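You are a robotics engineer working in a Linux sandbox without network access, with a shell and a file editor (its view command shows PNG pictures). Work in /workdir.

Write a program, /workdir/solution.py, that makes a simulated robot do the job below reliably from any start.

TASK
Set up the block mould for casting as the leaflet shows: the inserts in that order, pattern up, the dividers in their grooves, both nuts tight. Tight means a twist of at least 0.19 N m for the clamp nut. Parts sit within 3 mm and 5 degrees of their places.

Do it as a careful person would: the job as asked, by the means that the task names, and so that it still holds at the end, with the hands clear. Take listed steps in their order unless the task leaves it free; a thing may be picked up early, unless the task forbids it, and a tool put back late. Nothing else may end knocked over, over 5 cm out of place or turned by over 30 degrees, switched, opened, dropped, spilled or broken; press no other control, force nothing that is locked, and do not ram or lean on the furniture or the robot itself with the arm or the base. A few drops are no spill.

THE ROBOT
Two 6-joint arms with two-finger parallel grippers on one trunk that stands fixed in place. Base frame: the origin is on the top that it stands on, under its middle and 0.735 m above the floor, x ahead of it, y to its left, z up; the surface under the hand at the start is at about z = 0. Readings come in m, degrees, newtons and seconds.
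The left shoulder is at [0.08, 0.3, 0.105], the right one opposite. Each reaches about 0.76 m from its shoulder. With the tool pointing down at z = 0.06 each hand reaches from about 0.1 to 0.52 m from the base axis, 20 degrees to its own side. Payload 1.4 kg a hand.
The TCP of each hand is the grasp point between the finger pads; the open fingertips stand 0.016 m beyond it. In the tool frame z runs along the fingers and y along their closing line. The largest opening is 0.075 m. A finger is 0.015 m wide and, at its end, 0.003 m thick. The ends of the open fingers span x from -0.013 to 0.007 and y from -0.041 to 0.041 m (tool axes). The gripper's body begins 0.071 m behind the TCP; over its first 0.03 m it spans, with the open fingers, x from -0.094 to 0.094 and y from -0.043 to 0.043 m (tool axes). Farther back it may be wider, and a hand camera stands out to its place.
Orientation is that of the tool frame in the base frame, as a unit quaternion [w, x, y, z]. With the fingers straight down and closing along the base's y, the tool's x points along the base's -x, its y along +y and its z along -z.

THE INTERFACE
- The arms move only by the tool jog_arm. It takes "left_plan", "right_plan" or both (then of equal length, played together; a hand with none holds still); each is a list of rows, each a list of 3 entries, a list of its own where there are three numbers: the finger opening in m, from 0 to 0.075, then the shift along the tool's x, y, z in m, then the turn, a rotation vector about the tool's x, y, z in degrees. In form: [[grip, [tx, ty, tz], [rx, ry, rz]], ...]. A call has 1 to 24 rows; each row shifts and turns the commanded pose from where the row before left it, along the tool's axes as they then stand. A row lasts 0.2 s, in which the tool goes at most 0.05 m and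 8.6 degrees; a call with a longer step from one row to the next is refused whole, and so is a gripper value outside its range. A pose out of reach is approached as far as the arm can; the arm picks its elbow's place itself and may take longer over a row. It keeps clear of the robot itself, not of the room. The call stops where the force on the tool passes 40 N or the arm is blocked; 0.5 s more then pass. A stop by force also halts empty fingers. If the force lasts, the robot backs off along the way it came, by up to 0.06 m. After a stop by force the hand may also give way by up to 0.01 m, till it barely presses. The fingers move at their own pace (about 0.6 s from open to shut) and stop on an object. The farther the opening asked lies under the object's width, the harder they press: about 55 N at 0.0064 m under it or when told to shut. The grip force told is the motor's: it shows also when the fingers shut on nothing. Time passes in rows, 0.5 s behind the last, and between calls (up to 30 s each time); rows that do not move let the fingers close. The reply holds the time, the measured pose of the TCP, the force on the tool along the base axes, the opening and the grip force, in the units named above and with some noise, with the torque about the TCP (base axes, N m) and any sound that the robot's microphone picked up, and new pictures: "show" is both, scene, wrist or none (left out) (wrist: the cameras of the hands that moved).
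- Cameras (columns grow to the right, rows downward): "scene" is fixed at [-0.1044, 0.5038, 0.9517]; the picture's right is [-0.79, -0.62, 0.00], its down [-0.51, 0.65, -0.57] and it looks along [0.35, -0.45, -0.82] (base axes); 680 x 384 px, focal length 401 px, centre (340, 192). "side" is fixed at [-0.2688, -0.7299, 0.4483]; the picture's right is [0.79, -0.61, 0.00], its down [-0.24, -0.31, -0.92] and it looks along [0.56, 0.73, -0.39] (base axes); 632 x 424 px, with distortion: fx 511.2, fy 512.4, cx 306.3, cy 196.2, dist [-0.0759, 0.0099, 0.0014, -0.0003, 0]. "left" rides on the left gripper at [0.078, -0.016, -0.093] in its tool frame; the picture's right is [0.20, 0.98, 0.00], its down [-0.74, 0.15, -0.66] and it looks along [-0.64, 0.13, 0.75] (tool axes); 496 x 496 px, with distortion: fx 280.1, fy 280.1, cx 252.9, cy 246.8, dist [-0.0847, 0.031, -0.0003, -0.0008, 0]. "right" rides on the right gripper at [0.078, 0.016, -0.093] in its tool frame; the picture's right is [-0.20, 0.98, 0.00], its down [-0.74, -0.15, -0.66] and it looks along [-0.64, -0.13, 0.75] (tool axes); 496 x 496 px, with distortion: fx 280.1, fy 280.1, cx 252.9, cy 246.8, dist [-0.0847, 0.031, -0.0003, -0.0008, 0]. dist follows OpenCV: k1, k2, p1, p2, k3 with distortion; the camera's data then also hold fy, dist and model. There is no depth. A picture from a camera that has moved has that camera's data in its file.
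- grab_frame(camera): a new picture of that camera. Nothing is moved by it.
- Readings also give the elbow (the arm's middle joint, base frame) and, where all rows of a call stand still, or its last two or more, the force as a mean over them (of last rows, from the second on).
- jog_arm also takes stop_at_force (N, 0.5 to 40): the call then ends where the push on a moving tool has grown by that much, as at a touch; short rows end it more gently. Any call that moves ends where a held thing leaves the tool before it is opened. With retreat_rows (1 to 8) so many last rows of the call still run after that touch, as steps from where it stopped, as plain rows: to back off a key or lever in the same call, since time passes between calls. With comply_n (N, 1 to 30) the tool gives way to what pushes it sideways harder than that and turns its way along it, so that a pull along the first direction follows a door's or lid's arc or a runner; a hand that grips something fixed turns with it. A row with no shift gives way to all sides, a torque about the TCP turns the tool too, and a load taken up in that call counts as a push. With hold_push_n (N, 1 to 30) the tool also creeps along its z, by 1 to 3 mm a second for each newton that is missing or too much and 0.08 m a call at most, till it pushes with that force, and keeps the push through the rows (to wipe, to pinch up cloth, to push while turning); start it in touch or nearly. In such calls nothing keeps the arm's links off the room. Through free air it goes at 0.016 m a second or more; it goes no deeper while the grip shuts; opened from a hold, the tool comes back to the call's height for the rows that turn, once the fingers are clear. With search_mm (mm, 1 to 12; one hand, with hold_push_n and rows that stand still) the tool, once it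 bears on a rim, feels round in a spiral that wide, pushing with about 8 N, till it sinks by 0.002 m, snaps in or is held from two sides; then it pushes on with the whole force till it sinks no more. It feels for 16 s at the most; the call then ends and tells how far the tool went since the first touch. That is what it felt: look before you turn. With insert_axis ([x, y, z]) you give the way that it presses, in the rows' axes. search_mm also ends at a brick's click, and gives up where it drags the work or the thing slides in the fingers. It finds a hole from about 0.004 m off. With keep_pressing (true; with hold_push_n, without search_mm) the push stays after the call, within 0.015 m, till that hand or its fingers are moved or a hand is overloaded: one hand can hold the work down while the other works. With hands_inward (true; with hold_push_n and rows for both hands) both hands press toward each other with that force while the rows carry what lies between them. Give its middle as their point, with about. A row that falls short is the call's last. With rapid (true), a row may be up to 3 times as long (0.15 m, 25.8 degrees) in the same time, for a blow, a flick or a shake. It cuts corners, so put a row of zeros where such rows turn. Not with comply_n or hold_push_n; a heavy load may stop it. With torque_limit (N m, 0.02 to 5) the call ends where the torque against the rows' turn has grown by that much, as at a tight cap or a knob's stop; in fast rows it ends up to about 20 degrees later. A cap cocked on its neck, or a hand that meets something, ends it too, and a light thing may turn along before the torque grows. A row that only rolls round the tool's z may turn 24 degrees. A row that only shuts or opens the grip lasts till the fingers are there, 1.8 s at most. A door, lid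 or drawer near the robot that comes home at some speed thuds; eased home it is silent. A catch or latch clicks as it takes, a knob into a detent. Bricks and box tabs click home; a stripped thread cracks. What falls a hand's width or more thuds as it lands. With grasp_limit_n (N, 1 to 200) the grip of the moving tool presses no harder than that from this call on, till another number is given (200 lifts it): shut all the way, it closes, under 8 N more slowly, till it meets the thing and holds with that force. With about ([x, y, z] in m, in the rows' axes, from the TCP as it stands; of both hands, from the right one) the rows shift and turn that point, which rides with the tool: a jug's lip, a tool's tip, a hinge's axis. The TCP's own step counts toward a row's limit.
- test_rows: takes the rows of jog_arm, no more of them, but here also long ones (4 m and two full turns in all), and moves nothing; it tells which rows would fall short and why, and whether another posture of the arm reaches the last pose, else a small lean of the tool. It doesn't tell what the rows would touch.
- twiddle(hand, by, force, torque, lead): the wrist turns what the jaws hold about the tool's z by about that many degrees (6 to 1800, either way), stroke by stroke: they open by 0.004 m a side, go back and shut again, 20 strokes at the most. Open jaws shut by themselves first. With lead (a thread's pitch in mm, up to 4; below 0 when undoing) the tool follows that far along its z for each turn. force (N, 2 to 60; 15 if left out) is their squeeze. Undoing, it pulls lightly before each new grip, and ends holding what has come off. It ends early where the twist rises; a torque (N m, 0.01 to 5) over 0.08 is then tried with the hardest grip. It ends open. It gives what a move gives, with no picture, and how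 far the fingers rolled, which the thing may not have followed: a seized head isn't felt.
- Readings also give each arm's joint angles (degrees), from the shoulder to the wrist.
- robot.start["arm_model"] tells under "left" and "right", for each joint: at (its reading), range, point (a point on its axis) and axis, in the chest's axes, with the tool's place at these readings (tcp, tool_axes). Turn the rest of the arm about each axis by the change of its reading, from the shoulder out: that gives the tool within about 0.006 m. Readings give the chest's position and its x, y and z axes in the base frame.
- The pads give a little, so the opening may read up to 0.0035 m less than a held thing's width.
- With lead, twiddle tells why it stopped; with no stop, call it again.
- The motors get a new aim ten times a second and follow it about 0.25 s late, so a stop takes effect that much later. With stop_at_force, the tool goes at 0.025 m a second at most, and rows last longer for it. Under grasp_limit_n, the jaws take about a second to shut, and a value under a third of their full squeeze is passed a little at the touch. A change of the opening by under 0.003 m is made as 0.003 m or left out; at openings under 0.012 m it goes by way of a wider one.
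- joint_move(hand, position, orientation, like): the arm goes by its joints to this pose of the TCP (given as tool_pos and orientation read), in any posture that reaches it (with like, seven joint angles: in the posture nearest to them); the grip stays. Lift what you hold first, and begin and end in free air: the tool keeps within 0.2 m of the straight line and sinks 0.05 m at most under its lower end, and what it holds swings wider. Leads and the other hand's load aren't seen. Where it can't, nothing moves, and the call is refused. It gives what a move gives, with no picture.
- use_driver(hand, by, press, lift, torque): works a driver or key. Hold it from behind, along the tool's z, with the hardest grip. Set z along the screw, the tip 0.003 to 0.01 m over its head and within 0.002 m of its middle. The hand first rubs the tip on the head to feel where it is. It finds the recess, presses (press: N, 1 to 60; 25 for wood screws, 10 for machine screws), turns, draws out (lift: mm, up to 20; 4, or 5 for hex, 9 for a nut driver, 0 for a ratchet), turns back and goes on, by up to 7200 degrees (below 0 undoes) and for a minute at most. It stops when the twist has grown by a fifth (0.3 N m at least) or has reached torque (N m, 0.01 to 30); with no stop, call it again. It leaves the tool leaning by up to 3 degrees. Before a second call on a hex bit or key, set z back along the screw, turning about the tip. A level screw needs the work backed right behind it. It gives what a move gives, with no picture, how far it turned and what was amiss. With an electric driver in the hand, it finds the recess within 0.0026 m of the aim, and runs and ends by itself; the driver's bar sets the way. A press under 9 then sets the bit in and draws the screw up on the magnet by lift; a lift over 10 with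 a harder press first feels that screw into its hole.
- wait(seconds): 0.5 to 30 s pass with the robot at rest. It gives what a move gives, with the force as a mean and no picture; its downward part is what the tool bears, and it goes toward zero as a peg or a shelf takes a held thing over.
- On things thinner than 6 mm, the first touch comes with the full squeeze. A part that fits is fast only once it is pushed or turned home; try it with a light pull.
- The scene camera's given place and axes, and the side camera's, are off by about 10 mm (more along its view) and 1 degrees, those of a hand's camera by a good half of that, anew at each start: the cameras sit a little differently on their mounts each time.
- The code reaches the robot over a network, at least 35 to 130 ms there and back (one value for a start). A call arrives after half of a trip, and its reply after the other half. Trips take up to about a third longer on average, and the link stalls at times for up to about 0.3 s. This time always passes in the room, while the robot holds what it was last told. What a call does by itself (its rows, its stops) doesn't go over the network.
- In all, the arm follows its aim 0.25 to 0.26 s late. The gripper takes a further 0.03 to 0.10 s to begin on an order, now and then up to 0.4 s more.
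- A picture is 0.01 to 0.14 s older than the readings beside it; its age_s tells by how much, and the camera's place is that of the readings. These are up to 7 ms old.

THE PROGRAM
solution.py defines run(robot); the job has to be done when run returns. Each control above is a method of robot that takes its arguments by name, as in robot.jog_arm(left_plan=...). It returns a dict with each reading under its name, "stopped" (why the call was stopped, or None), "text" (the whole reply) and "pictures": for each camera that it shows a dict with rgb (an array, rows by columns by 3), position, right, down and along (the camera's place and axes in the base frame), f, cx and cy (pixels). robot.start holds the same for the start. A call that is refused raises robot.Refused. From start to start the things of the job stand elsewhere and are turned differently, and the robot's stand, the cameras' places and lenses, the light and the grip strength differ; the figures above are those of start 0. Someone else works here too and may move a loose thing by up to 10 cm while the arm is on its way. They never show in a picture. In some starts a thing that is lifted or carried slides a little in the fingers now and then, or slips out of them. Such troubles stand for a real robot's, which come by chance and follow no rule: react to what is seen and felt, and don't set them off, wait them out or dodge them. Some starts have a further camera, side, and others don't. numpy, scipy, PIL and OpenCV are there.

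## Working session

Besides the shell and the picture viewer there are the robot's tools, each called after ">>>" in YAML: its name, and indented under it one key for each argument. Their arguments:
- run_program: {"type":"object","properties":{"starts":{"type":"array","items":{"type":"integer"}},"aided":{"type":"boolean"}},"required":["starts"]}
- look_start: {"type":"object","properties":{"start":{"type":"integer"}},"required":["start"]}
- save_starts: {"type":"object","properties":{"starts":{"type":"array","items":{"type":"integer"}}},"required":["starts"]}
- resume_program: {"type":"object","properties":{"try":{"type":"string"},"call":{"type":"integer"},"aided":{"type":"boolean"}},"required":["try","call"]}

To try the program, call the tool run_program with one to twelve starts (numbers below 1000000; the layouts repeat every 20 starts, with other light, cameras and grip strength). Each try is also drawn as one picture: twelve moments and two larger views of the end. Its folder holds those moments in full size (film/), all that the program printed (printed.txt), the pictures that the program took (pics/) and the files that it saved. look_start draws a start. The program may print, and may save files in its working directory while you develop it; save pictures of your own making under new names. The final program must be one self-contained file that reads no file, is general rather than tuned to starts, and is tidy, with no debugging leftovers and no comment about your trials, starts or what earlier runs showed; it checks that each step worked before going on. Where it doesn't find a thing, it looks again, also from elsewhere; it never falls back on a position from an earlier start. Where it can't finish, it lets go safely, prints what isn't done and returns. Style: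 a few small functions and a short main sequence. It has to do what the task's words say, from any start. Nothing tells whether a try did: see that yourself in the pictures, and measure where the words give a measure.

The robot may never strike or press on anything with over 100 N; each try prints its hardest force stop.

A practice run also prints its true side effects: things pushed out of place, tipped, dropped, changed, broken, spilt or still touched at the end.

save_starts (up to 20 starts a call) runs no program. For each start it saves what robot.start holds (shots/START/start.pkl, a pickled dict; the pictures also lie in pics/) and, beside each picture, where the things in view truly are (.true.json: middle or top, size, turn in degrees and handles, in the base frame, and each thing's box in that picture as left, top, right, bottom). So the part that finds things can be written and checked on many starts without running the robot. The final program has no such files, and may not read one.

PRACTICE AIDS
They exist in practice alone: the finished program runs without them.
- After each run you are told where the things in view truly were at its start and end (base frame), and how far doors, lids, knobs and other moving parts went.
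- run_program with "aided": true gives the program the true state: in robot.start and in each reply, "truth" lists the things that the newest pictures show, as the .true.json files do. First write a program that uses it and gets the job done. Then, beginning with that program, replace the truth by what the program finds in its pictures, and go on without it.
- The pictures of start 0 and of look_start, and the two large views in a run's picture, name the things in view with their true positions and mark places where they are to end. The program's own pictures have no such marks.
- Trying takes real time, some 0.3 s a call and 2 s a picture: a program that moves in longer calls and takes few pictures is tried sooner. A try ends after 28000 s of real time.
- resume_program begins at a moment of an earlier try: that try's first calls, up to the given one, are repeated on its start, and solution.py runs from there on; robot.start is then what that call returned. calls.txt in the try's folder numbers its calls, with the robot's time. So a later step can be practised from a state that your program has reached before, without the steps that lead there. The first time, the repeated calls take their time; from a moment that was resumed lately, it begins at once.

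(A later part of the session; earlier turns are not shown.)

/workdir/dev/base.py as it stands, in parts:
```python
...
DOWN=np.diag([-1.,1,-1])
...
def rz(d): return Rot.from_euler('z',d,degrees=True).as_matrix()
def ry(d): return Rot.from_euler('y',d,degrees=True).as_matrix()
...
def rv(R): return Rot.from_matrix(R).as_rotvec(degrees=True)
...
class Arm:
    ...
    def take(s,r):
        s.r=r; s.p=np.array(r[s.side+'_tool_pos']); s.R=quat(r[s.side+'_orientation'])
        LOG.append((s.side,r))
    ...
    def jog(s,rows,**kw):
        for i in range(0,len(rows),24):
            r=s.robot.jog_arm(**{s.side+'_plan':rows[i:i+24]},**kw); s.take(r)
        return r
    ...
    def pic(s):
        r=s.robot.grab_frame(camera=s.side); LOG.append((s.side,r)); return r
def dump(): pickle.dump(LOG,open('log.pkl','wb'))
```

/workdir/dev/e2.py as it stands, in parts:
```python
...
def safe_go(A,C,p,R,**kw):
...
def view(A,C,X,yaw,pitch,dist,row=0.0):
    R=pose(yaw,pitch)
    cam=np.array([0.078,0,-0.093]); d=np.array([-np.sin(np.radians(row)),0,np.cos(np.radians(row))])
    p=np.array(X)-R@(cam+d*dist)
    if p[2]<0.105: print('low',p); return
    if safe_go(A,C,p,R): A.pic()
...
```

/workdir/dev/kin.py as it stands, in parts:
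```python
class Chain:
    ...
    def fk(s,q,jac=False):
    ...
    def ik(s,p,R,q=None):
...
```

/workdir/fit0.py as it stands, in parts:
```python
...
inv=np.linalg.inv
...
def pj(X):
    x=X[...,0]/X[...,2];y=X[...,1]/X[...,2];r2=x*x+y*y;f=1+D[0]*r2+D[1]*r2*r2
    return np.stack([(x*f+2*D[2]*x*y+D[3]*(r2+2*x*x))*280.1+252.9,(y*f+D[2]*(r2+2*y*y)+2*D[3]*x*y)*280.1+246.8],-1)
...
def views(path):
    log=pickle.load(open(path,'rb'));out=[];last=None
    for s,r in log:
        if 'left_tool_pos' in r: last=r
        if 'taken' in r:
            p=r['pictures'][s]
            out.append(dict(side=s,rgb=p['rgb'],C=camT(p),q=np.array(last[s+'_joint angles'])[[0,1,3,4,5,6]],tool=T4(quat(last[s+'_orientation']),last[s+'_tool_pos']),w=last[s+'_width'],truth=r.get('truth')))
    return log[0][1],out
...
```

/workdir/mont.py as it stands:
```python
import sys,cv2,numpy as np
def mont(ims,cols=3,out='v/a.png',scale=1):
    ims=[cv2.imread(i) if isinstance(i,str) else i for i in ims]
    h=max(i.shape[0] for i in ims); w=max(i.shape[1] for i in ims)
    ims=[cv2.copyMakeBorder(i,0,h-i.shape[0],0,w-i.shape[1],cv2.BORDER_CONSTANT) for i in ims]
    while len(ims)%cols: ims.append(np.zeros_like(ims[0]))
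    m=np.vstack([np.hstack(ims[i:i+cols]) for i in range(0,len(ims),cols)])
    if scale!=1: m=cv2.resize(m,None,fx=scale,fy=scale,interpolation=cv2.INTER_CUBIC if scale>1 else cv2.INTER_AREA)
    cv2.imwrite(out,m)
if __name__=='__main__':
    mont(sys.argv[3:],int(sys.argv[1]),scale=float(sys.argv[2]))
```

View /workdir/v/a.png

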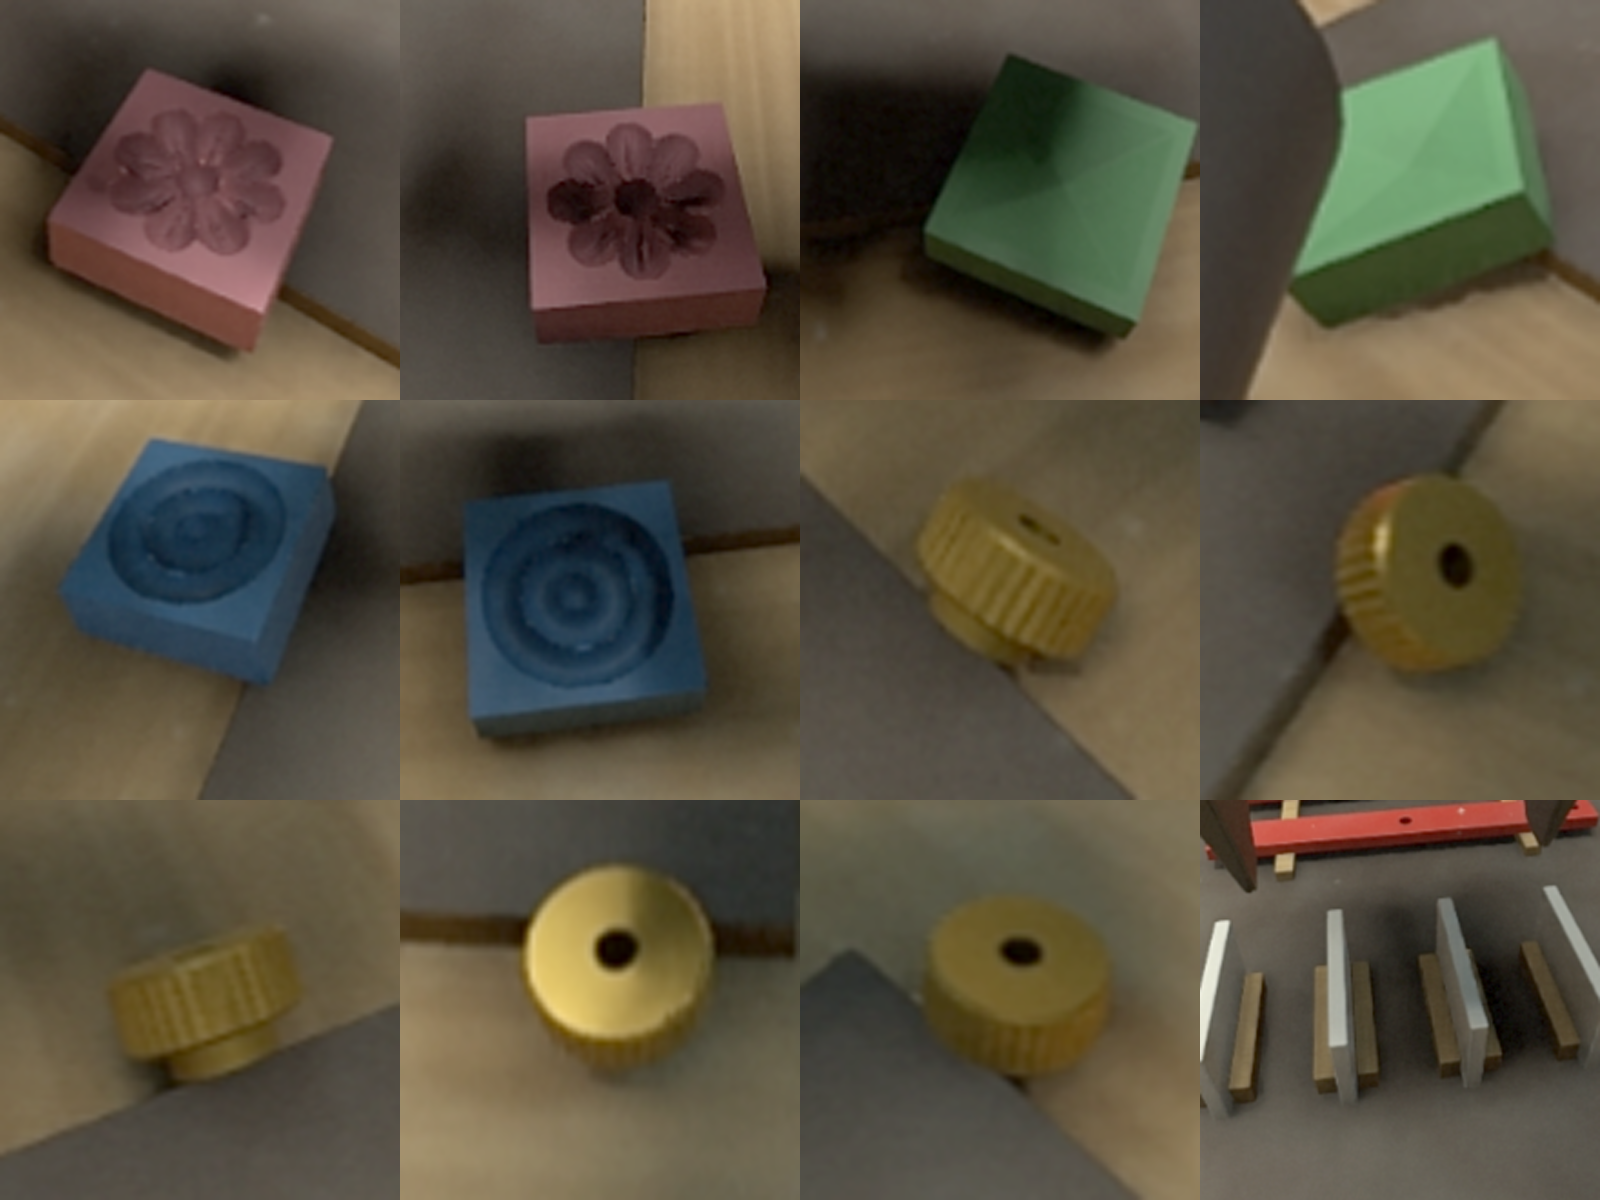

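```bash
cd /workdir; cat > dev/e3.py <<'E'
def pose(yaw,pitch): return rz(yaw)@ry(-pitch)@DOWN
def q6(A): return np.array(A.r[A.side+'_joint angles'])[[0,1,3,4,5,6]]
REC=[]
def run(robot):
    L=Arm(robot,'left'); C=Chain(robot.start,'left')
    p0=np.array([0.36,0.1,0.13]);R0=pose(-60,20)
    def jm(p,R):
        x,y,z,w=Rot.from_matrix(R).as_quat()
        t=L.r['time_s']
        r=robot.joint_move(hand='left',position=list(map(float,p)),orientation=[w,x,y,z]);L.take(r)
        print('jm',np.round((L.p-p)*1000,1),np.round(q6(L)-C.ik(p,R)[0],2),r['time_s']-t,r['stopped'])
    jm(p0,R0);print(L.r['text'])
    jm(p0,R0);jm(p0+[0.002,0,0],R0);jm(p0+[0.0,0,0.01],R0);jm(p0,R0)
    q0,_=C.ik(p0,R0);st={'q':q0.copy()}
    def cmd(qs,tag):
        rows=[];pc,Rc=C.fk(st['q'])
        for q in qs:
            a,B=C.fk(q);rows.append([0.075,list(map(float,Rc.T@(a-pc))),list(map(float,rv(Rc.T@B)))]);pc,Rc=a,B
        st['q']=qs[-1].copy();L.jog(rows);REC.append((tag,np.array(qs),q6(L),L.p,L.R,L.r['left_contact_force'],L.r['time_s']))
    seq=list(np.arange(0.1,1.51,0.1))+list(np.arange(1.4,-1.51,-0.1))+list(np.arange(-1.4,0.01,0.1))
    for js in ([0,3],[1,4],[2,5]):
        for s in seq:
            q=q0.copy();q[js]+=s;cmd([q],'sweep%d'%js[0])
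    rng=np.random.default_rng(0)
    for amp,n,hold in ((1.5,12,1),(1.5,20,1),(1.2,10,2),(0.8,12,1)):
        for k in range(8):
            qt=q0+rng.normal(0,0.5,6)
            cmd([qt+amp*(1-i/n)*(-1)**i for i in range(n+1) for _ in range(hold)],'dither%g_%d'%(amp,n))
    for k in range(16):
        qt=q0+rng.normal(0,1.5,6)
        cmd([(qt+st['q'])/2,qt],'step')
        cmd([qt]*3,'still')
    pickle.dump((robot.start,REC),open('rec.pkl','wb'))
E
cat dev/base.py dev/kin.py dev/e3.py > solution.py
```

```text
(no output)
```

>>> run_program:
  starts: [0,21]

```text
start 0: the program crashed; ended at 152 s after 186 calls; force stops 0; side effects: none; picture: runs/005_start0/film.png
truly, at the start (base frame, m): flower insert middle [0.171, 0.205, 0.019], turned -82.0 degrees; pyramid insert middle [0.162, 0.373, 0.017], turned 146.0 degrees; ring insert middle [0.15, -0.075, 0.014], turned 90.0 degrees; grooved rail middle [0.341, 0.423, 0.029], turned -85.0 degrees; clamp bar middle [0.38, -0.29, 0.021], turned -91.0 degrees; grooved rail middle [0.506, 0.352, 0.029], turned 165.0 degrees; clamp bar middle [0.44, -0.29, 0.021], turned -89.0 degrees; divider middle [0.26, -0.205, 0.029], turned -90.0 degrees; divider middle [0.26, -0.25, 0.029], turned -90.0 degrees; divider middle [0.26, -0.295, 0.029], turned -90.0 degrees; divider middle [0.26, -0.34, 0.029], turned -90.0 degrees; clamp nut middle [0.16, -0.415, 0.01], turned 81.0 degrees; clamp nut middle [0.355, -0.449, 0.011], turned -164.0 degrees; mould base middle [0.33, 0.01, 0.045], turned -90.0 degrees; block mould work board middle [0.35, 0.01, 0.011], turned -90.0 degrees; leaflet middle [0.653, -0.005, 0.133], turned -90.0 degrees
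truly, at the end (base frame, m): flower insert middle [0.171, 0.205, 0.019], turned -82.0 degrees; pyramid insert middle [0.162, 0.373, 0.017], turned 146.0 degrees; ring insert middle [0.15, -0.075, 0.014], turned 90.0 degrees; grooved rail middle [0.341, 0.423, 0.029], turned -85.0 degrees; clamp bar middle [0.38, -0.29, 0.021], turned -91.0 degrees; grooved rail middle [0.506, 0.352, 0.029], turned 165.0 degrees; clamp bar middle [0.44, -0.29, 0.021], turned -89.0 degrees; divider middle [0.26, -0.205, 0.029], turned -90.0 degrees; divider middle [0.26, -0.25, 0.029], turned -90.0 degrees; divider middle [0.26, -0.295, 0.029], turned -90.0 degrees; divider middle [0.26, -0.34, 0.029], turned -90.0 degrees; clamp nut middle [0.16, -0.415, 0.01], turned 81.0 degrees; clamp nut middle [0.355, -0.449, 0.011], turned -164.0 degrees; mould base middle [0.33, 0.01, 0.045], turned -90.0 degrees; block mould work board middle [0.35, 0.01, 0.011], turned -90.0 degrees; leaflet middle [0.653, -0.005, 0.133], turned -90.0 degrees
jm [ 2.3 -0.3 -1.6] [-0.05  1.   -0.88  0.28  0.27  0.52] 1.2 None
time_s: 1.2
left_tool_pos: [0.3623, 0.0997, 0.1284]
left_orientation: [0.147, 0.488, 0.856, -0.084]
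left_contact_force: [2.2, -1.1, 0.4]
left_moment: [0.02, 0.01, 0.01]
left_width: 0.075
left_gripper_force: 0.0
left_joint angles: [32.5, 12.3, 0.0, 89.8, 60.4, 81.2, -25.5]
left_elbow: [0.124, 0.259, 0.363]
right_tool_pos: [0.3984, -0.2952, 0.121]
right_orientation: [-0.01, -0.009, 1.0, 0.007]
right_contact_force: [-0.8, 0.1, 0.1]
right_moment: [-0.01, -0.02, 0.02]
right_width: 0.075
right_gripper_force: 0.1
right_joint angles: [0.5, 26.0, 0.0, 73.6, 81.5, 89.2, -0.5]
right_elbow: [0.1961, -0.2989, 0.3421]
chest position: [0.0001, -0.0001, 0.105]
chest axes: [[1.0, 0.0, 0.0], [0.0, 1.0, 0.0], [0.0, 0.0, 1.0]]
jm [ 1.  -0.1 -2.4] [ 0.05  0.8  -0.58  0.28  0.27  0.32] 0.8 None
jm [-0.4  0.5 -2.6] [ 0.12  0.52 -0.11  0.27  0.32  0.39] 0.7999999999999998 None
jm [-0.2  0.6 -7.1] [ 0.05  0.69  0.63 -0.42  0.27  0.22] 0.8000000000000003 None
jm [ 0.6 -0.2 -1.4] [ 0.05  0.8  -0.68  0.58  0.27  0.22] 0.8999999999999999 None
Traceback (most recent call last):
  File "solution.py", line 95, in run
    cmd([qt+amp*(1-i/n)*(-1)**i for i in range(n+1) for _ in range(hold)],'dither%g_%d'%(amp,n))
    ~~~^^^^^^^^^^^^^^^^^^^^^^^^^^^^^^^^^^^^^^^^^^^^^^^^^^^^^^^^^^^^^^^^^^^^^^^^^^^^^^^^^^^^^^^^^
  File "solution.py", line 86, in cmd
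    st['q']=qs[-1].copy();L.jog(rows);REC.append((tag,np.array(qs),q6(L),L.p,L.R,L.r['left_contact_force'],L.r['time_s']))
                          ~~~~~^^^^^^
  File "solution.py", line 27, in jog
    r=s.robot.jog_arm(**{s.side+'_plan':rows[i:i+24]},**kw); s.take(r)
Refused: row 2 steps farther than a row can; nothing moved

start 21: the program crashed; ended at 143 s after 186 calls; force stops 0; side effects: none; picture: runs/005_start21/film.png
truly, at the start (base frame, m): flower insert middle [0.246, 0.635, 0.019], turned -19.0 degrees; pyramid insert middle [0.142, 0.534, 0.01], turned -73.0 degrees; ring insert middle [0.264, 0.25, 0.019], turned 15.0 degrees; grooved rail middle [0.544, 0.554, 0.029], turned -98.0 degrees; clamp bar middle [0.43, -0.09, 0.021], turned -91.0 degrees; grooved rail middle [0.385, 0.502, 0.029], turned 86.0 degrees; clamp bar middle [0.49, -0.09, 0.021], turned -89.0 degrees; divider middle [0.31, -0.005, 0.029], turned -90.0 degrees; divider middle [0.31, -0.05, 0.029], turned -90.0 degrees; divider middle [0.31, -0.095, 0.029], turned -90.0 degrees; divider middle [0.31, -0.14, 0.029], turned -90.0 degrees; clamp nut middle [0.242, -0.176, 0.017], turned -152.0 degrees; clamp nut middle [0.342, -0.238, 0.017], turned 124.0 degrees; mould base middle [0.38, 0.21, 0.045], turned -90.0 degrees; block mould work board middle [0.4, 0.21, 0.011], turned -90.0 degrees; leaflet middle [0.701, 0.168, 0.133], turned -87.0 degrees
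truly, at the end (base frame, m): flower insert middle [0.246, 0.635, 0.019], turned -19.0 degrees; pyramid insert middle [0.142, 0.534, 0.01], turned -73.0 degrees; ring insert middle [0.264, 0.25, 0.019], turned 15.0 degrees; grooved rail middle [0.544, 0.554, 0.029], turned -98.0 degrees; clamp bar middle [0.43, -0.09, 0.021], turned -91.0 degrees; grooved rail middle [0.385, 0.502, 0.029], turned 86.0 degrees; clamp bar middle [0.49, -0.09, 0.021], turned -89.0 degrees; divider middle [0.31, -0.005, 0.029], turned -90.0 degrees; divider middle [0.31, -0.05, 0.029], turned -90.0 degrees; divider middle [0.31, -0.095, 0.029], turned -90.0 degrees; divider middle [0.31, -0.14, 0.029], turned -90.0 degrees; clamp nut middle [0.242, -0.176, 0.017], turned -152.0 degrees; clamp nut middle [0.342, -0.238, 0.017], turned 124.0 degrees; mould base middle [0.38, 0.21, 0.045], turned -90.0 degrees; block mould work board middle [0.4, 0.21, 0.011], turned -90.0 degrees; leaflet middle [0.701, 0.168, 0.133], turned -87.0 degrees
jm [ 1.6  0.2 -2.7] [ 0.04  0.99 -0.77  0.46  0.47  0.31] 1.1 None
time_s: 1.1
left_tool_pos: [0.3616, 0.1002, 0.1273]
left_orientation: [0.144, 0.49, 0.856, -0.082]
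left_contact_force: [0.8, -0.2, -0.1]
left_moment: [0.03, 0.01, 0.05]
left_width: 0.0751
left_gripper_force: 0.0
left_joint angles: [32.6, 12.3, 0.0, 89.9, 60.6, 81.4, -25.7]
left_elbow: [0.1239, 0.2591, 0.363]
right_tool_pos: [0.3947, -0.295, 0.1275]
right_orientation: [-0.016, 0.003, 1.0, 0.005]
right_contact_force: [0.4, 0.3, -0.2]
right_moment: [0.0, 0.0, 0.0]
right_width: 0.0751
right_gripper_force: 0.0
right_joint angles: [0.4, 25.8, 0.0, 72.6, 83.4, 89.4, 0.8]
right_elbow: [0.195, -0.2989, 0.3432]
chest position: [0.0, 0.0, 0.105]
chest axes: [[1.0, 0.0, 0.0], [0.0, 1.0, 0.0], [0.0, 0.0, 1.0]]
jm [ 1.2 -0.4 -2.5] [ 0.14  0.99 -0.67  0.46  0.47  0.31] 0.7999999999999998 None
jm [-0.3  0.1 -2.9] [ 0.22  0.61 -0.2   0.36  0.52  0.38] 0.8000000000000003 None
jm [-0.6  0.3 -8.1] [ 0.24  0.88  0.64 -0.33  0.47  0.31] 0.7999999999999998 None
jm [ 1.1  0.1 -2.1] [ 0.14  0.89 -0.77  0.56  0.47  0.21] 0.7999999999999998 None
Traceback (most recent call last):
  File "solution.py", line 95, in run
    cmd([qt+amp*(1-i/n)*(-1)**i for i in range(n+1) for _ in range(hold)],'dither%g_%d'%(amp,n))
    ~~~^^^^^^^^^^^^^^^^^^^^^^^^^^^^^^^^^^^^^^^^^^^^^^^^^^^^^^^^^^^^^^^^^^^^^^^^^^^^^^^^^^^^^^^^^
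  File "solution.py", line 86, in cmd
    st['q']=qs[-1].copy();L.jog(rows);REC.append((tag,np.array(qs),q6(L),L.p,L.R,L.r['left_contact_force'],L.r['time_s']))
                          ~~~~~^^^^^^
  File "solution.py", line 27, in jog
    r=s.robot.jog_arm(**{s.side+'_plan':rows[i:i+24]},**kw); s.take(r)
Refused: row 2 steps farther than a row can; nothing moved
```

```bash
cd /workdir; sed -i 's/((1.5,12,1),(1.5,20,1),(1.2,10,2),(0.8,12,1))/((1.2,12,1),(1.2,20,1),(1.2,10,2),(0.6,12,1))/; s/qt=q0+rng.normal(0,0.5,6)/qt=q0+rng.normal(0,0.3,6)/; s/qt=q0+rng.normal(0,1.5,6)/qt=q0+rng.normal(0,1.0,6)/; s/;print(L.r\[.text.\])//' dev/e3.py; sed -i "s/^        print('jm'.*$//; s/qt+amp\*(1/qt+np.array([.5,1,1,.6,.6,.6])*[1,1,-1,1,1,1]*amp*(1/" dev/e3.py; cat dev/base.py dev/kin.py dev/e3.py > solution.py
```

```text
(no output)
```

>>> run_program:
  starts: [0]
  aided: true

```text
start 0: the program ran to its end; ended at 318 s after 249 calls; force stops 0; side effects: none; picture: runs/006_start0/film.png
truly, at the start (base frame, m): flower insert middle [0.171, 0.205, 0.019], turned -82.0 degrees; pyramid insert middle [0.162, 0.373, 0.017], turned 146.0 degrees; ring insert middle [0.15, -0.075, 0.014], turned 90.0 degrees; grooved rail middle [0.341, 0.423, 0.029], turned -85.0 degrees; clamp bar middle [0.38, -0.29, 0.021], turned -91.0 degrees; grooved rail middle [0.506, 0.352, 0.029], turned 165.0 degrees; clamp bar middle [0.44, -0.29, 0.021], turned -89.0 degrees; divider middle [0.26, -0.205, 0.029], turned -90.0 degrees; divider middle [0.26, -0.25, 0.029], turned -90.0 degrees; divider middle [0.26, -0.295, 0.029], turned -90.0 degrees; divider middle [0.26, -0.34, 0.029], turned -90.0 degrees; clamp nut middle [0.16, -0.415, 0.01], turned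 81.0 degrees; clamp nut middle [0.355, -0.449, 0.011], turned -164.0 degrees; mould base middle [0.33, 0.01, 0.045], turned -90.0 degrees; block mould work board middle [0.35, 0.01, 0.011], turned -90.0 degrees; leaflet middle [0.653, -0.005, 0.133], turned -90.0 degrees
truly, at the end (base frame, m): flower insert middle [0.171, 0.205, 0.019], turned -82.0 degrees; pyramid insert middle [0.162, 0.373, 0.017], turned 146.0 degrees; ring insert middle [0.15, -0.075, 0.014], turned 90.0 degrees; grooved rail middle [0.341, 0.423, 0.029], turned -85.0 degrees; clamp bar middle [0.38, -0.29, 0.021], turned -91.0 degrees; grooved rail middle [0.506, 0.352, 0.029], turned 165.0 degrees; clamp bar middle [0.44, -0.29, 0.021], turned -89.0 degrees; divider middle [0.26, -0.205, 0.029], turned -90.0 degrees; divider middle [0.26, -0.25, 0.029], turned -90.0 degrees; divider middle [0.26, -0.295, 0.029], turned -90.0 degrees; divider middle [0.26, -0.34, 0.029], turned -90.0 degrees; clamp nut middle [0.16, -0.415, 0.01], turned 81.0 degrees; clamp nut middle [0.355, -0.449, 0.011], turned -164.0 degrees; mould base middle [0.33, 0.01, 0.045], turned -90.0 degrees; block mould work board middle [0.35, 0.01, 0.011], turned -90.0 degrees; leaflet middle [0.653, -0.005, 0.133], turned -90.0 degrees
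```

```bash
cd /workdir; python3 -c "import matplotlib; print(matplotlib.__version__)"; cat > t.py <<'E'
exec(open('fit0.py').read())
np.set_printoptions(suppress=True,linewidth=200)
st,REC=pickle.load(open('runs/006_start0/rec.pkl','rb'))
C=Chain(st,'left')
def est(r):
    q=r[2].copy();p,R,J=C.fk(q,True);J=J*np.pi/180
    A=np.vstack([np.eye(6)/0.03,J[:3]/0.00012]);b=np.r_[np.zeros(6),(r[3]-p)/0.00012]
    return q+np.linalg.lstsq(A,b,rcond=None)[0]
q0=REC[0][1][0]-[.1,0,0,.1,0,0]
im=np.full((700,1500,3),255,np.uint8)
for j in range(6):
    rs=[r for r in REC if r[0]=='sweep%d'%(j%3)]
    c=np.array([r[1][-1][j]-q0[j] for r in rs]);m=np.array([est(r)[j]-q0[j] for r in rs])
    o=np.array([250+500*(j%3),175+350*(j//3)])
    cv2.line(im,tuple(o+[-165,165]),tuple(o+[165,-165]),(200,200,200))
    cv2.polylines(im,[np.int32(o+np.c_[c,-m]*110)],False,(0,0,0))
    for u in np.int32(o+np.c_[c,-m]*110): cv2.circle(im,tuple(u),2,(0,0,255))
cv2.imwrite('v/a.png',im)
for tag in sorted(set(r[0] for r in REC if r[0][0]=='d')):
    e=np.array([est(r)-r[1][-1] for r in REC if r[0]==tag]);ep=np.array([r[3]-C.fk(r[1][-1])[0] for r in REC if r[0]==tag])*1000
    print(tag,e.mean(0).round(2),e.std(0).round(2),ep.mean(0).round(2),ep.std(0).round(2))
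pr=None
for r in REC[-33:]:
    if r[0] in('step','still'): print(r[0],(r[1][-1]-est(pr)).round(2),(est(r)-r[1][-1]).round(2))
    pr=r
E
python3 t.py
```

```text
dither0.6_12 [-0.25  0.34 -0.67  0.71 -0.11 -0.11] [0.08 0.23 0.24 0.19 0.17 0.19] [0.6  1.19 0.93] [0.85 0.91 1.88]
dither1.2_10 [-0.13  0.14 -0.57  0.65 -0.03 -0.08] [0.07 0.14 0.12 0.09 0.06 0.09] [0.12 0.83 1.65] [0.33 0.36 0.51]
dither1.2_12 [ 0.06  0.13 -0.3   0.38  0.06  0.06] [0.07 0.12 0.15 0.16 0.13 0.19] [-0.43  0.04  0.54] [0.53 0.5  0.82]
dither1.2_20 [ 0.02  0.13 -0.42  0.49  0.05 -0.02] [0.08 0.19 0.16 0.12 0.07 0.11] [-0.25  0.22  1.02] [0.5  0.56 0.85]
step [ 1.41 -0.43  0.49  0.94 -0.84 -0.21] [-0.55  0.31 -0.41 -0.15  0.35  0.  ]
still [ 0.55 -0.31  0.41  0.15 -0.35 -0.  ] [-0.55  0.32 -0.41 -0.15  0.35  0.  ]
step [-1.01  0.32  0.03 -2.11 -0.68  1.31] [ 0.02 -0.21 -0.11  1.31  0.27 -0.61]
still [-0.02  0.21  0.11 -1.31 -0.27  0.61] [ 0.01 -0.22 -0.12  1.31  0.28 -0.61]
step [ 1.27 -0.84  0.95 -1.99  0.86  1.26] [-0.46  0.63 -0.77  0.88 -0.46 -0.46]
still [ 0.46 -0.63  0.77 -0.88  0.46  0.46] [-0.39  0.58 -0.75  0.86 -0.35 -0.46]
step [-0.28  2.21 -0.2   1.01  0.63 -0.35] [ 0.01 -0.43 -0.22  0.09 -0.34  0.25]
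still [-0.01  0.43  0.22 -0.09  0.34 -0.25] [ 0.02 -0.43 -0.22  0.09 -0.34  0.25]
step [-0.16 -2.44  0.14  2.4   0.46 -2.84] [-0.03  0.71 -0.03 -0.07 -0.37  0.44]
still [ 0.03 -0.71  0.03  0.07  0.37 -0.44] [-0.03  0.74 -0.09 -0.04 -0.36  0.54]
step [-0.61  0.5   0.45 -1.66  1.44  1.32] [-0.11 -0.41 -0.46  0.76 -0.73 -0.63]
still [ 0.11  0.41  0.46 -0.76  0.73  0.63] [-0.12 -0.42 -0.47  0.76 -0.73 -0.63]
step [ 0.29 -1.27  0.27 -3.59  0.93  2.37] [-0.29  1.1  -0.25  1.28 -0.84 -0.57]
still [ 0.29 -1.1   0.25 -1.28  0.84  0.57] [-0.26  1.11 -0.25  1.28 -0.75 -0.57]
step [-0.52 -1.28 -0.82 -0.77 -3.56 -2.16] [ 0.19  0.98 -0.08  0.68  0.48  0.46]
still [-0.19 -0.98  0.08 -0.68 -0.48 -0.46] [ 0.12  0.92 -0.06  0.67  0.46  0.36]
step [ 2.43 -0.08  2.68 -0.19  4.4   0.98] [-0.44 -0.01 -1.55  0.6  -0.3  -0.58]
still [ 0.44  0.01  1.55 -0.6   0.3   0.58] [-0.45  0.03 -1.45  0.67 -0.4  -0.58]
step [-1.23  2.87  0.27 -1.4  -1.16  0.34] [ 0.   -0.73 -0.43  1.01  0.38 -0.24]
still [-0.    0.73  0.43 -1.01 -0.38  0.24] [-0.04 -0.7  -0.42  1.    0.45 -0.24]
step [ 1.49 -2.77  1.55  1.07 -1.32  0.44] [-0.51  0.9  -1.31  0.12  0.53 -0.34]
still [ 0.51 -0.9   1.31 -0.12 -0.53  0.34] [-0.49  0.91 -1.3   0.12  0.52 -0.34]
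step [-1.4   2.36 -0.21 -1.42 -0.92 -0.17] [-0.02 -0.29 -0.09  1.35  0.53  0.07]
still [ 0.02  0.29  0.09 -1.35 -0.53 -0.07] [-0.02 -0.34 -0.07  1.34  0.53  0.07]
step [ 0.85 -1.23  0.16 -1.07 -0.88 -0.55] [-0.65  1.13 -0.28  0.86  0.28  0.15]
still [ 0.65 -1.13  0.28 -0.86 -0.28 -0.15] [-0.62  1.12 -0.29  0.85  0.37  0.15]
step [ 3.38 -0.85  0.12 -2.    0.07  0.66] [-0.69  0.58 -0.28  1.52 -0.17 -0.46]
still [ 0.69 -0.58  0.28 -1.52  0.17  0.46] [-0.64  0.57 -0.3   1.51 -0.14 -0.46]
step [-2.08 -2.36 -0.21  1.25  1.57  0.11] [ 0.04  0.64 -0.01 -0.16 -0.6  -0.1 ]
still [-0.04 -0.64  0.01  0.16  0.6   0.1 ] [ 0.04  0.65 -0.02 -0.17 -0.6  -0.11]
step [-0.3  -0.43 -1.63 -1.13 -0.92 -0.52] [0.16 0.5  0.05 1.08 0.54 0.22]
still [-0.16 -0.5  -0.05 -1.08 -0.54 -0.22] [ 0.16  0.52 -0.01  1.1   0.54  0.22]Traceback (most recent call last):
  File "<string>", line 1, in <module>
    import matplotlib; print(matplotlib.__version__)
    ^^^^^^^^^^^^^^^^^
ModuleNotFoundError: No module named 'matplotlib'
```

View /workdir/v/a.png

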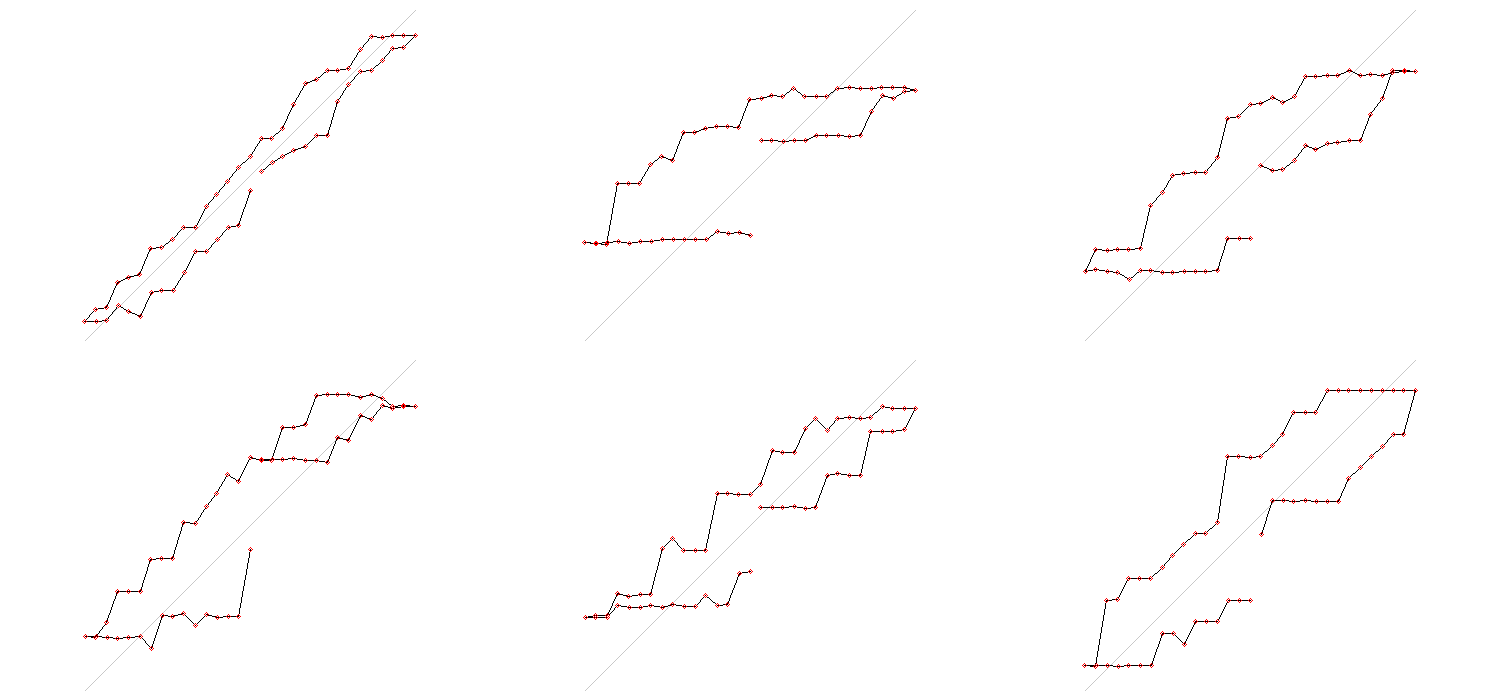

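```bash
cd /workdir; sed -n '1,/^def run/p' dev/e2.py | head -n -1 | sed "s/^    print(A.side.*$//; s/if p\[2\]<0.105/if p[2]<0.068/" > dev/e4.py; cat >> dev/e4.py <<'E'
def grip(A,w):
    A.grip=w; A.jog([[w,[0,0,0],[0,0,0]]]*3)
def run(robot):
    L=Arm(robot,'left'); R=Arm(robot,'right')
    CL,CR=Chain(robot.start,'left'),Chain(robot.start,'right')
    for A,C,sg in ((L,CL,1),(R,CR,-1)):
        safe_go(A,C,[0.48,0.04*sg,0.13],pose(-5*sg,40))
        for w in (0.075,0.05,0.025,0.0):
            grip(A,w);A.pic()
        safe_go(A,C,[0.33,0.3*sg,0.15],pose(0,15))
    # the left hand seen by the right camera
    grip(R,0.075);grip(L,0.04)
    safe_go(R,CR,[0.30,-0.10,0.11],pose(75,45))
    for yaw in (0,-45,-90):
        safe_go(L,CL,[0.33,0.05,0.11],pose(yaw,5));L.pic();R.pic()
    grip(L,0.075)
    safe_go(R,CR,[0.33,-0.3,0.15],pose(0,15));safe_go(L,CL,[0.33,0.3,0.15],pose(0,15))
    for p,y,t in (([0.341,0.40,0.08],-85,0),([0.36,0.423,0.08],5,0),([0.341,0.45,0.08],95,0),([0.36,0.35,0.075],0,0)):
        if safe_go(L,CL,p,pose(y,t)): L.pic()
    for p,y,t in (([0.38,-0.25,0.07],90,0),([0.39,-0.23,0.07],0,0),([0.27,-0.27,0.08],0,0),([0.26,-0.26,0.08],90,0),([0.27,-0.27,0.08],45,10)):
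        if safe_go(R,CR,p,pose(y,t)): R.pic()
    dump()
E
cat dev/base.py dev/kin.py dev/e4.py > solution.py
```

```text
(no output)
```

>>> run_program:
  starts: [0]
  aided: true

```text
start 0: the program ran to its end; ended at 75 s after 53 calls; force stops 0; side effects: none; picture: runs/007_start0/film.png
truly, at the start (base frame, m): flower insert middle [0.171, 0.205, 0.019], turned -82.0 degrees; pyramid insert middle [0.162, 0.373, 0.017], turned 146.0 degrees; ring insert middle [0.15, -0.075, 0.014], turned 90.0 degrees; grooved rail middle [0.341, 0.423, 0.029], turned -85.0 degrees; clamp bar middle [0.38, -0.29, 0.021], turned -91.0 degrees; grooved rail middle [0.506, 0.352, 0.029], turned 165.0 degrees; clamp bar middle [0.44, -0.29, 0.021], turned -89.0 degrees; divider middle [0.26, -0.205, 0.029], turned -90.0 degrees; divider middle [0.26, -0.25, 0.029], turned -90.0 degrees; divider middle [0.26, -0.295, 0.029], turned -90.0 degrees; divider middle [0.26, -0.34, 0.029], turned -90.0 degrees; clamp nut middle [0.16, -0.415, 0.01], turned 81.0 degrees; clamp nut middle [0.355, -0.449, 0.011], turned -164.0 degrees; mould base middle [0.33, 0.01, 0.045], turned -90.0 degrees; block mould work board middle [0.35, 0.01, 0.011], turned -90.0 degrees; leaflet middle [0.653, -0.005, 0.133], turned -90.0 degrees
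truly, at the end (base frame, m): flower insert middle [0.171, 0.205, 0.019], turned -82.0 degrees; pyramid insert middle [0.162, 0.373, 0.017], turned 146.0 degrees; ring insert middle [0.15, -0.075, 0.014], turned 90.0 degrees; grooved rail middle [0.341, 0.423, 0.029], turned -85.0 degrees; clamp bar middle [0.38, -0.29, 0.021], turned -91.0 degrees; grooved rail middle [0.506, 0.352, 0.029], turned 165.0 degrees; clamp bar middle [0.44, -0.29, 0.021], turned -89.0 degrees; divider middle [0.26, -0.205, 0.029], turned -90.0 degrees; divider middle [0.26, -0.25, 0.029], turned -90.0 degrees; divider middle [0.26, -0.295, 0.029], turned -90.0 degrees; divider middle [0.26, -0.34, 0.029], turned -90.0 degrees; clamp nut middle [0.16, -0.415, 0.01], turned 81.0 degrees; clamp nut middle [0.355, -0.449, 0.011], turned -164.0 degrees; mould base middle [0.33, 0.01, 0.045], turned -90.0 degrees; block mould work board middle [0.35, 0.01, 0.011], turned -90.0 degrees
```

```bash
cd /workdir; cat runs/007_start0/printed.txt; cat > t.py <<'E'
exec(open('fit0.py').read())
st,V=views('runs/007_start0/log.pkl')
print(len(V),[(v['side'],v['w']) for v in V])
g=lambda im:(255*(im[...,::-1]/255.)**0.55).astype(np.uint8)
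mont([g(V[i]['rgb']) for i in (0,1,2,3,4,7)]+[g(V[i]['rgb'])[::-1,::-1] for i in (9,11,13)],3,scale=1.25)
E
python3 t.py
```

```text
23 [('left', 0.075), ('left', 0.0499), ('left', 0.0251), ('left', 0.0), ('right', 0.075), ('right', 0.0499), ('right', 0.0251), ('right', 0.0), ('left', 0.04), ('right', 0.0744), ('left', 0.04), ('right', 0.0744), ('left', 0.04), ('right', 0.0744), ('left', 0.075), ('left', 0.075), ('left', 0.075), ('left', 0.075), ('right', 0.0744), ('right', 0.0744), ('right', 0.0744), ('right', 0.0744), ('right', 0.0744)]
```

View /workdir/v/a.png

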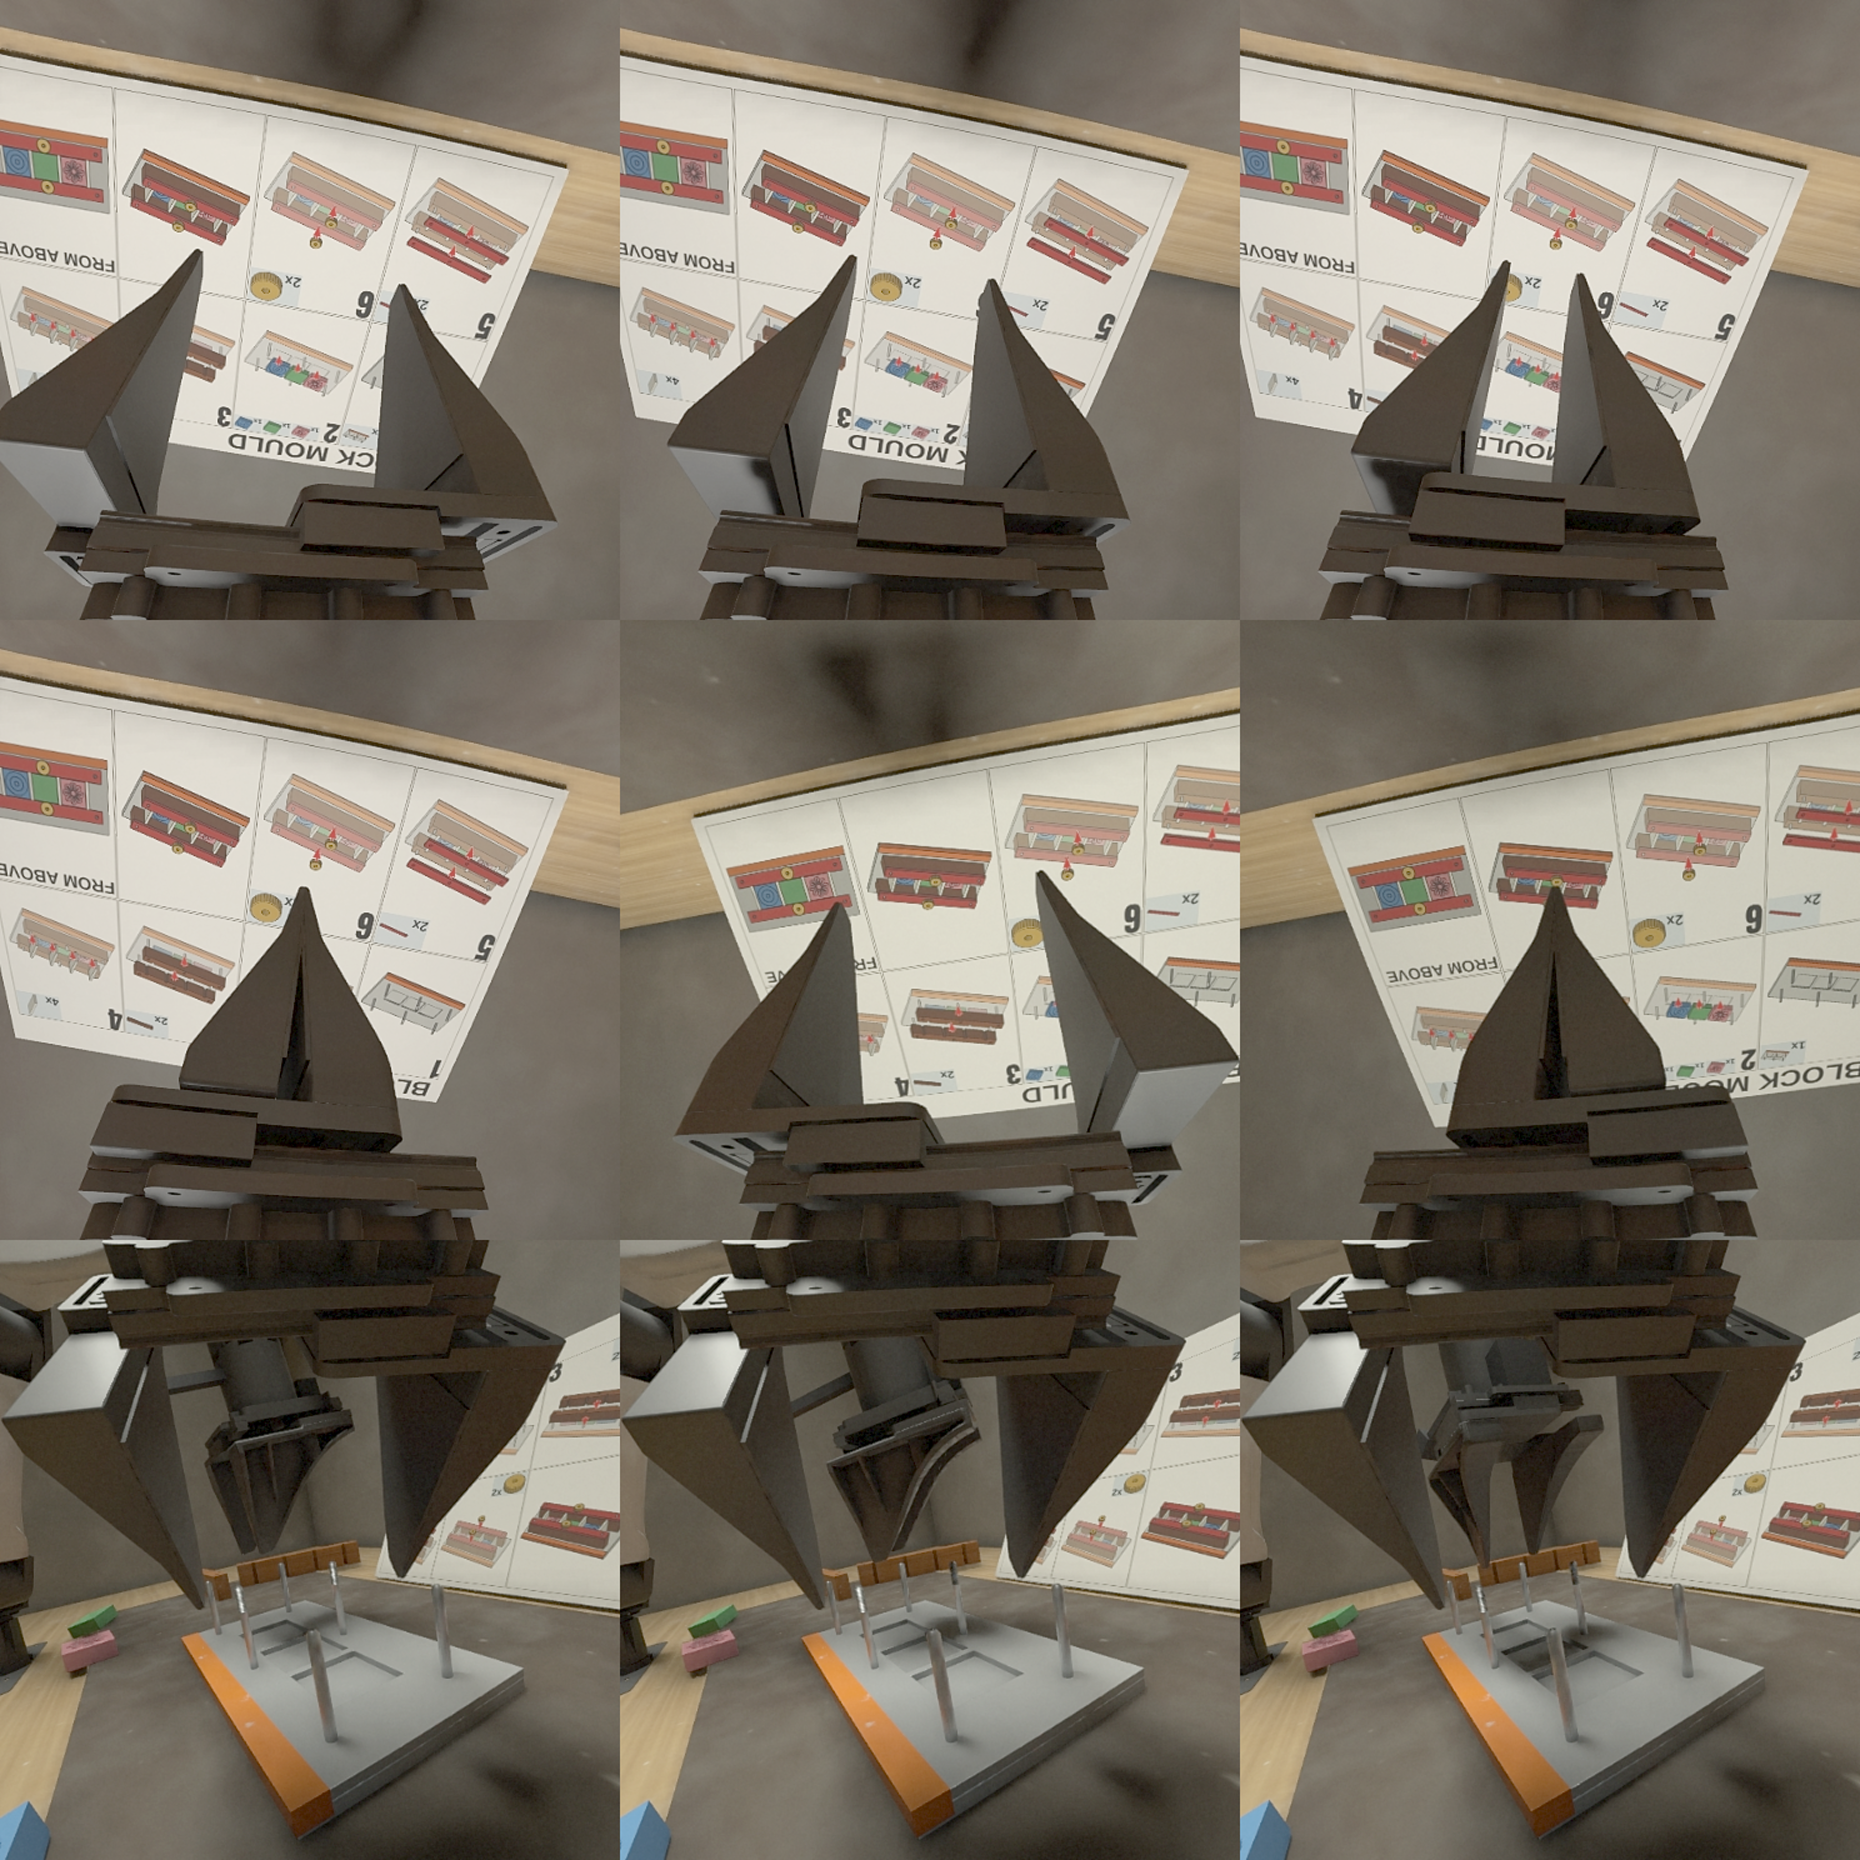

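```bash
cd /workdir; cat > t.py <<'E'
exec(open('fit0.py').read())
np.set_printoptions(suppress=True,linewidth=200)
st,V=views('runs/007_start0/log.pkl')
for idx in ((0,1,2),(4,5,6)):
    M=np.mean([inv(v['tool'])@v['C'] for v in V if v['side']==V[idx[0]]['side']],0);M[:3,:3]=Rot.from_matrix(M[:3,:3]).as_matrix()
    c=M[:3,3];print(c*1000)
    for phi in np.r_[np.arange(34,44,0.75),np.arange(44,68,3)]:
        d=np.array([-np.sin(np.radians(phi)),0,np.cos(np.radians(phi))])
        s=np.arange(-0.9,1.1,0.001);rays=d+s[:,None]*[0,1,0]
        uv=pj(rays@M[:3,:3]).astype(np.float32)
        res=[]
        for i in idx:
            g=cv2.remap(V[i]['rgb'].astype(np.float32).mean(2),uv[None],None,cv2.INTER_LINEAR)[0]
            w=V[i]['w'];row=[]
            mid=np.argmin(abs(s-(-c[1])/ (0.13 if phi<50 else 0.11)))
            dark=ni.binary_opening(g<(80 if idx[0] else 85),iterations=4)
            gr=ni.gaussian_filter1d(g,2,order=1)
            for sg in (-1,1):
                k=mid
                while 0<k<len(s)-1 and not dark[k]: k+=sg
                a=k
                while 0<k<len(s)-1 and dark[k]: k+=sg
                for e,pol in ((a,-sg),(k,sg)):
                    if 10<e<len(s)-10: row.append(s[e-8+np.argmax(pol*gr[e-8:e+9])])
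                    else: row.append(np.nan)
            res.append(row)
        res=np.array(res);w=np.array([V[i]['w'] for i in idx]);out=[]
        for k,sg in enumerate((-1,-1,1,1)):
            if np.isnan(res[:,k]).any(): out.append('        -          ');continue
            A=np.c_[res[:,k],-np.ones(3)];b=sg*w/2-c[1];x,r=np.linalg.lstsq(A,b,rcond=None)[:2]
            P=c+d*x[0];out.append('(%5.1f %5.1f %5.1f)%s'%(P[0]*1000,x[1]*1000,P[2]*1000,' ' if r[0]<1e-8 else '?'))
        print('%.1f'%phi,*out)
E
python3 t.py
```

```text
[ 77.62535729 -16.53793762 -92.57083417]Traceback (most recent call last):
  File "/workdir/t.py", line 31, in <module>
    P=c+d*x[0];out.append('(%5.1f %5.1f %5.1f)%s'%(P[0]*1000,x[1]*1000,P[2]*1000,' ' if r[0]<1e-8 else '?'))
                                                                                        ~^^^
IndexError: index 0 is out of bounds for axis 0 with size 0
```

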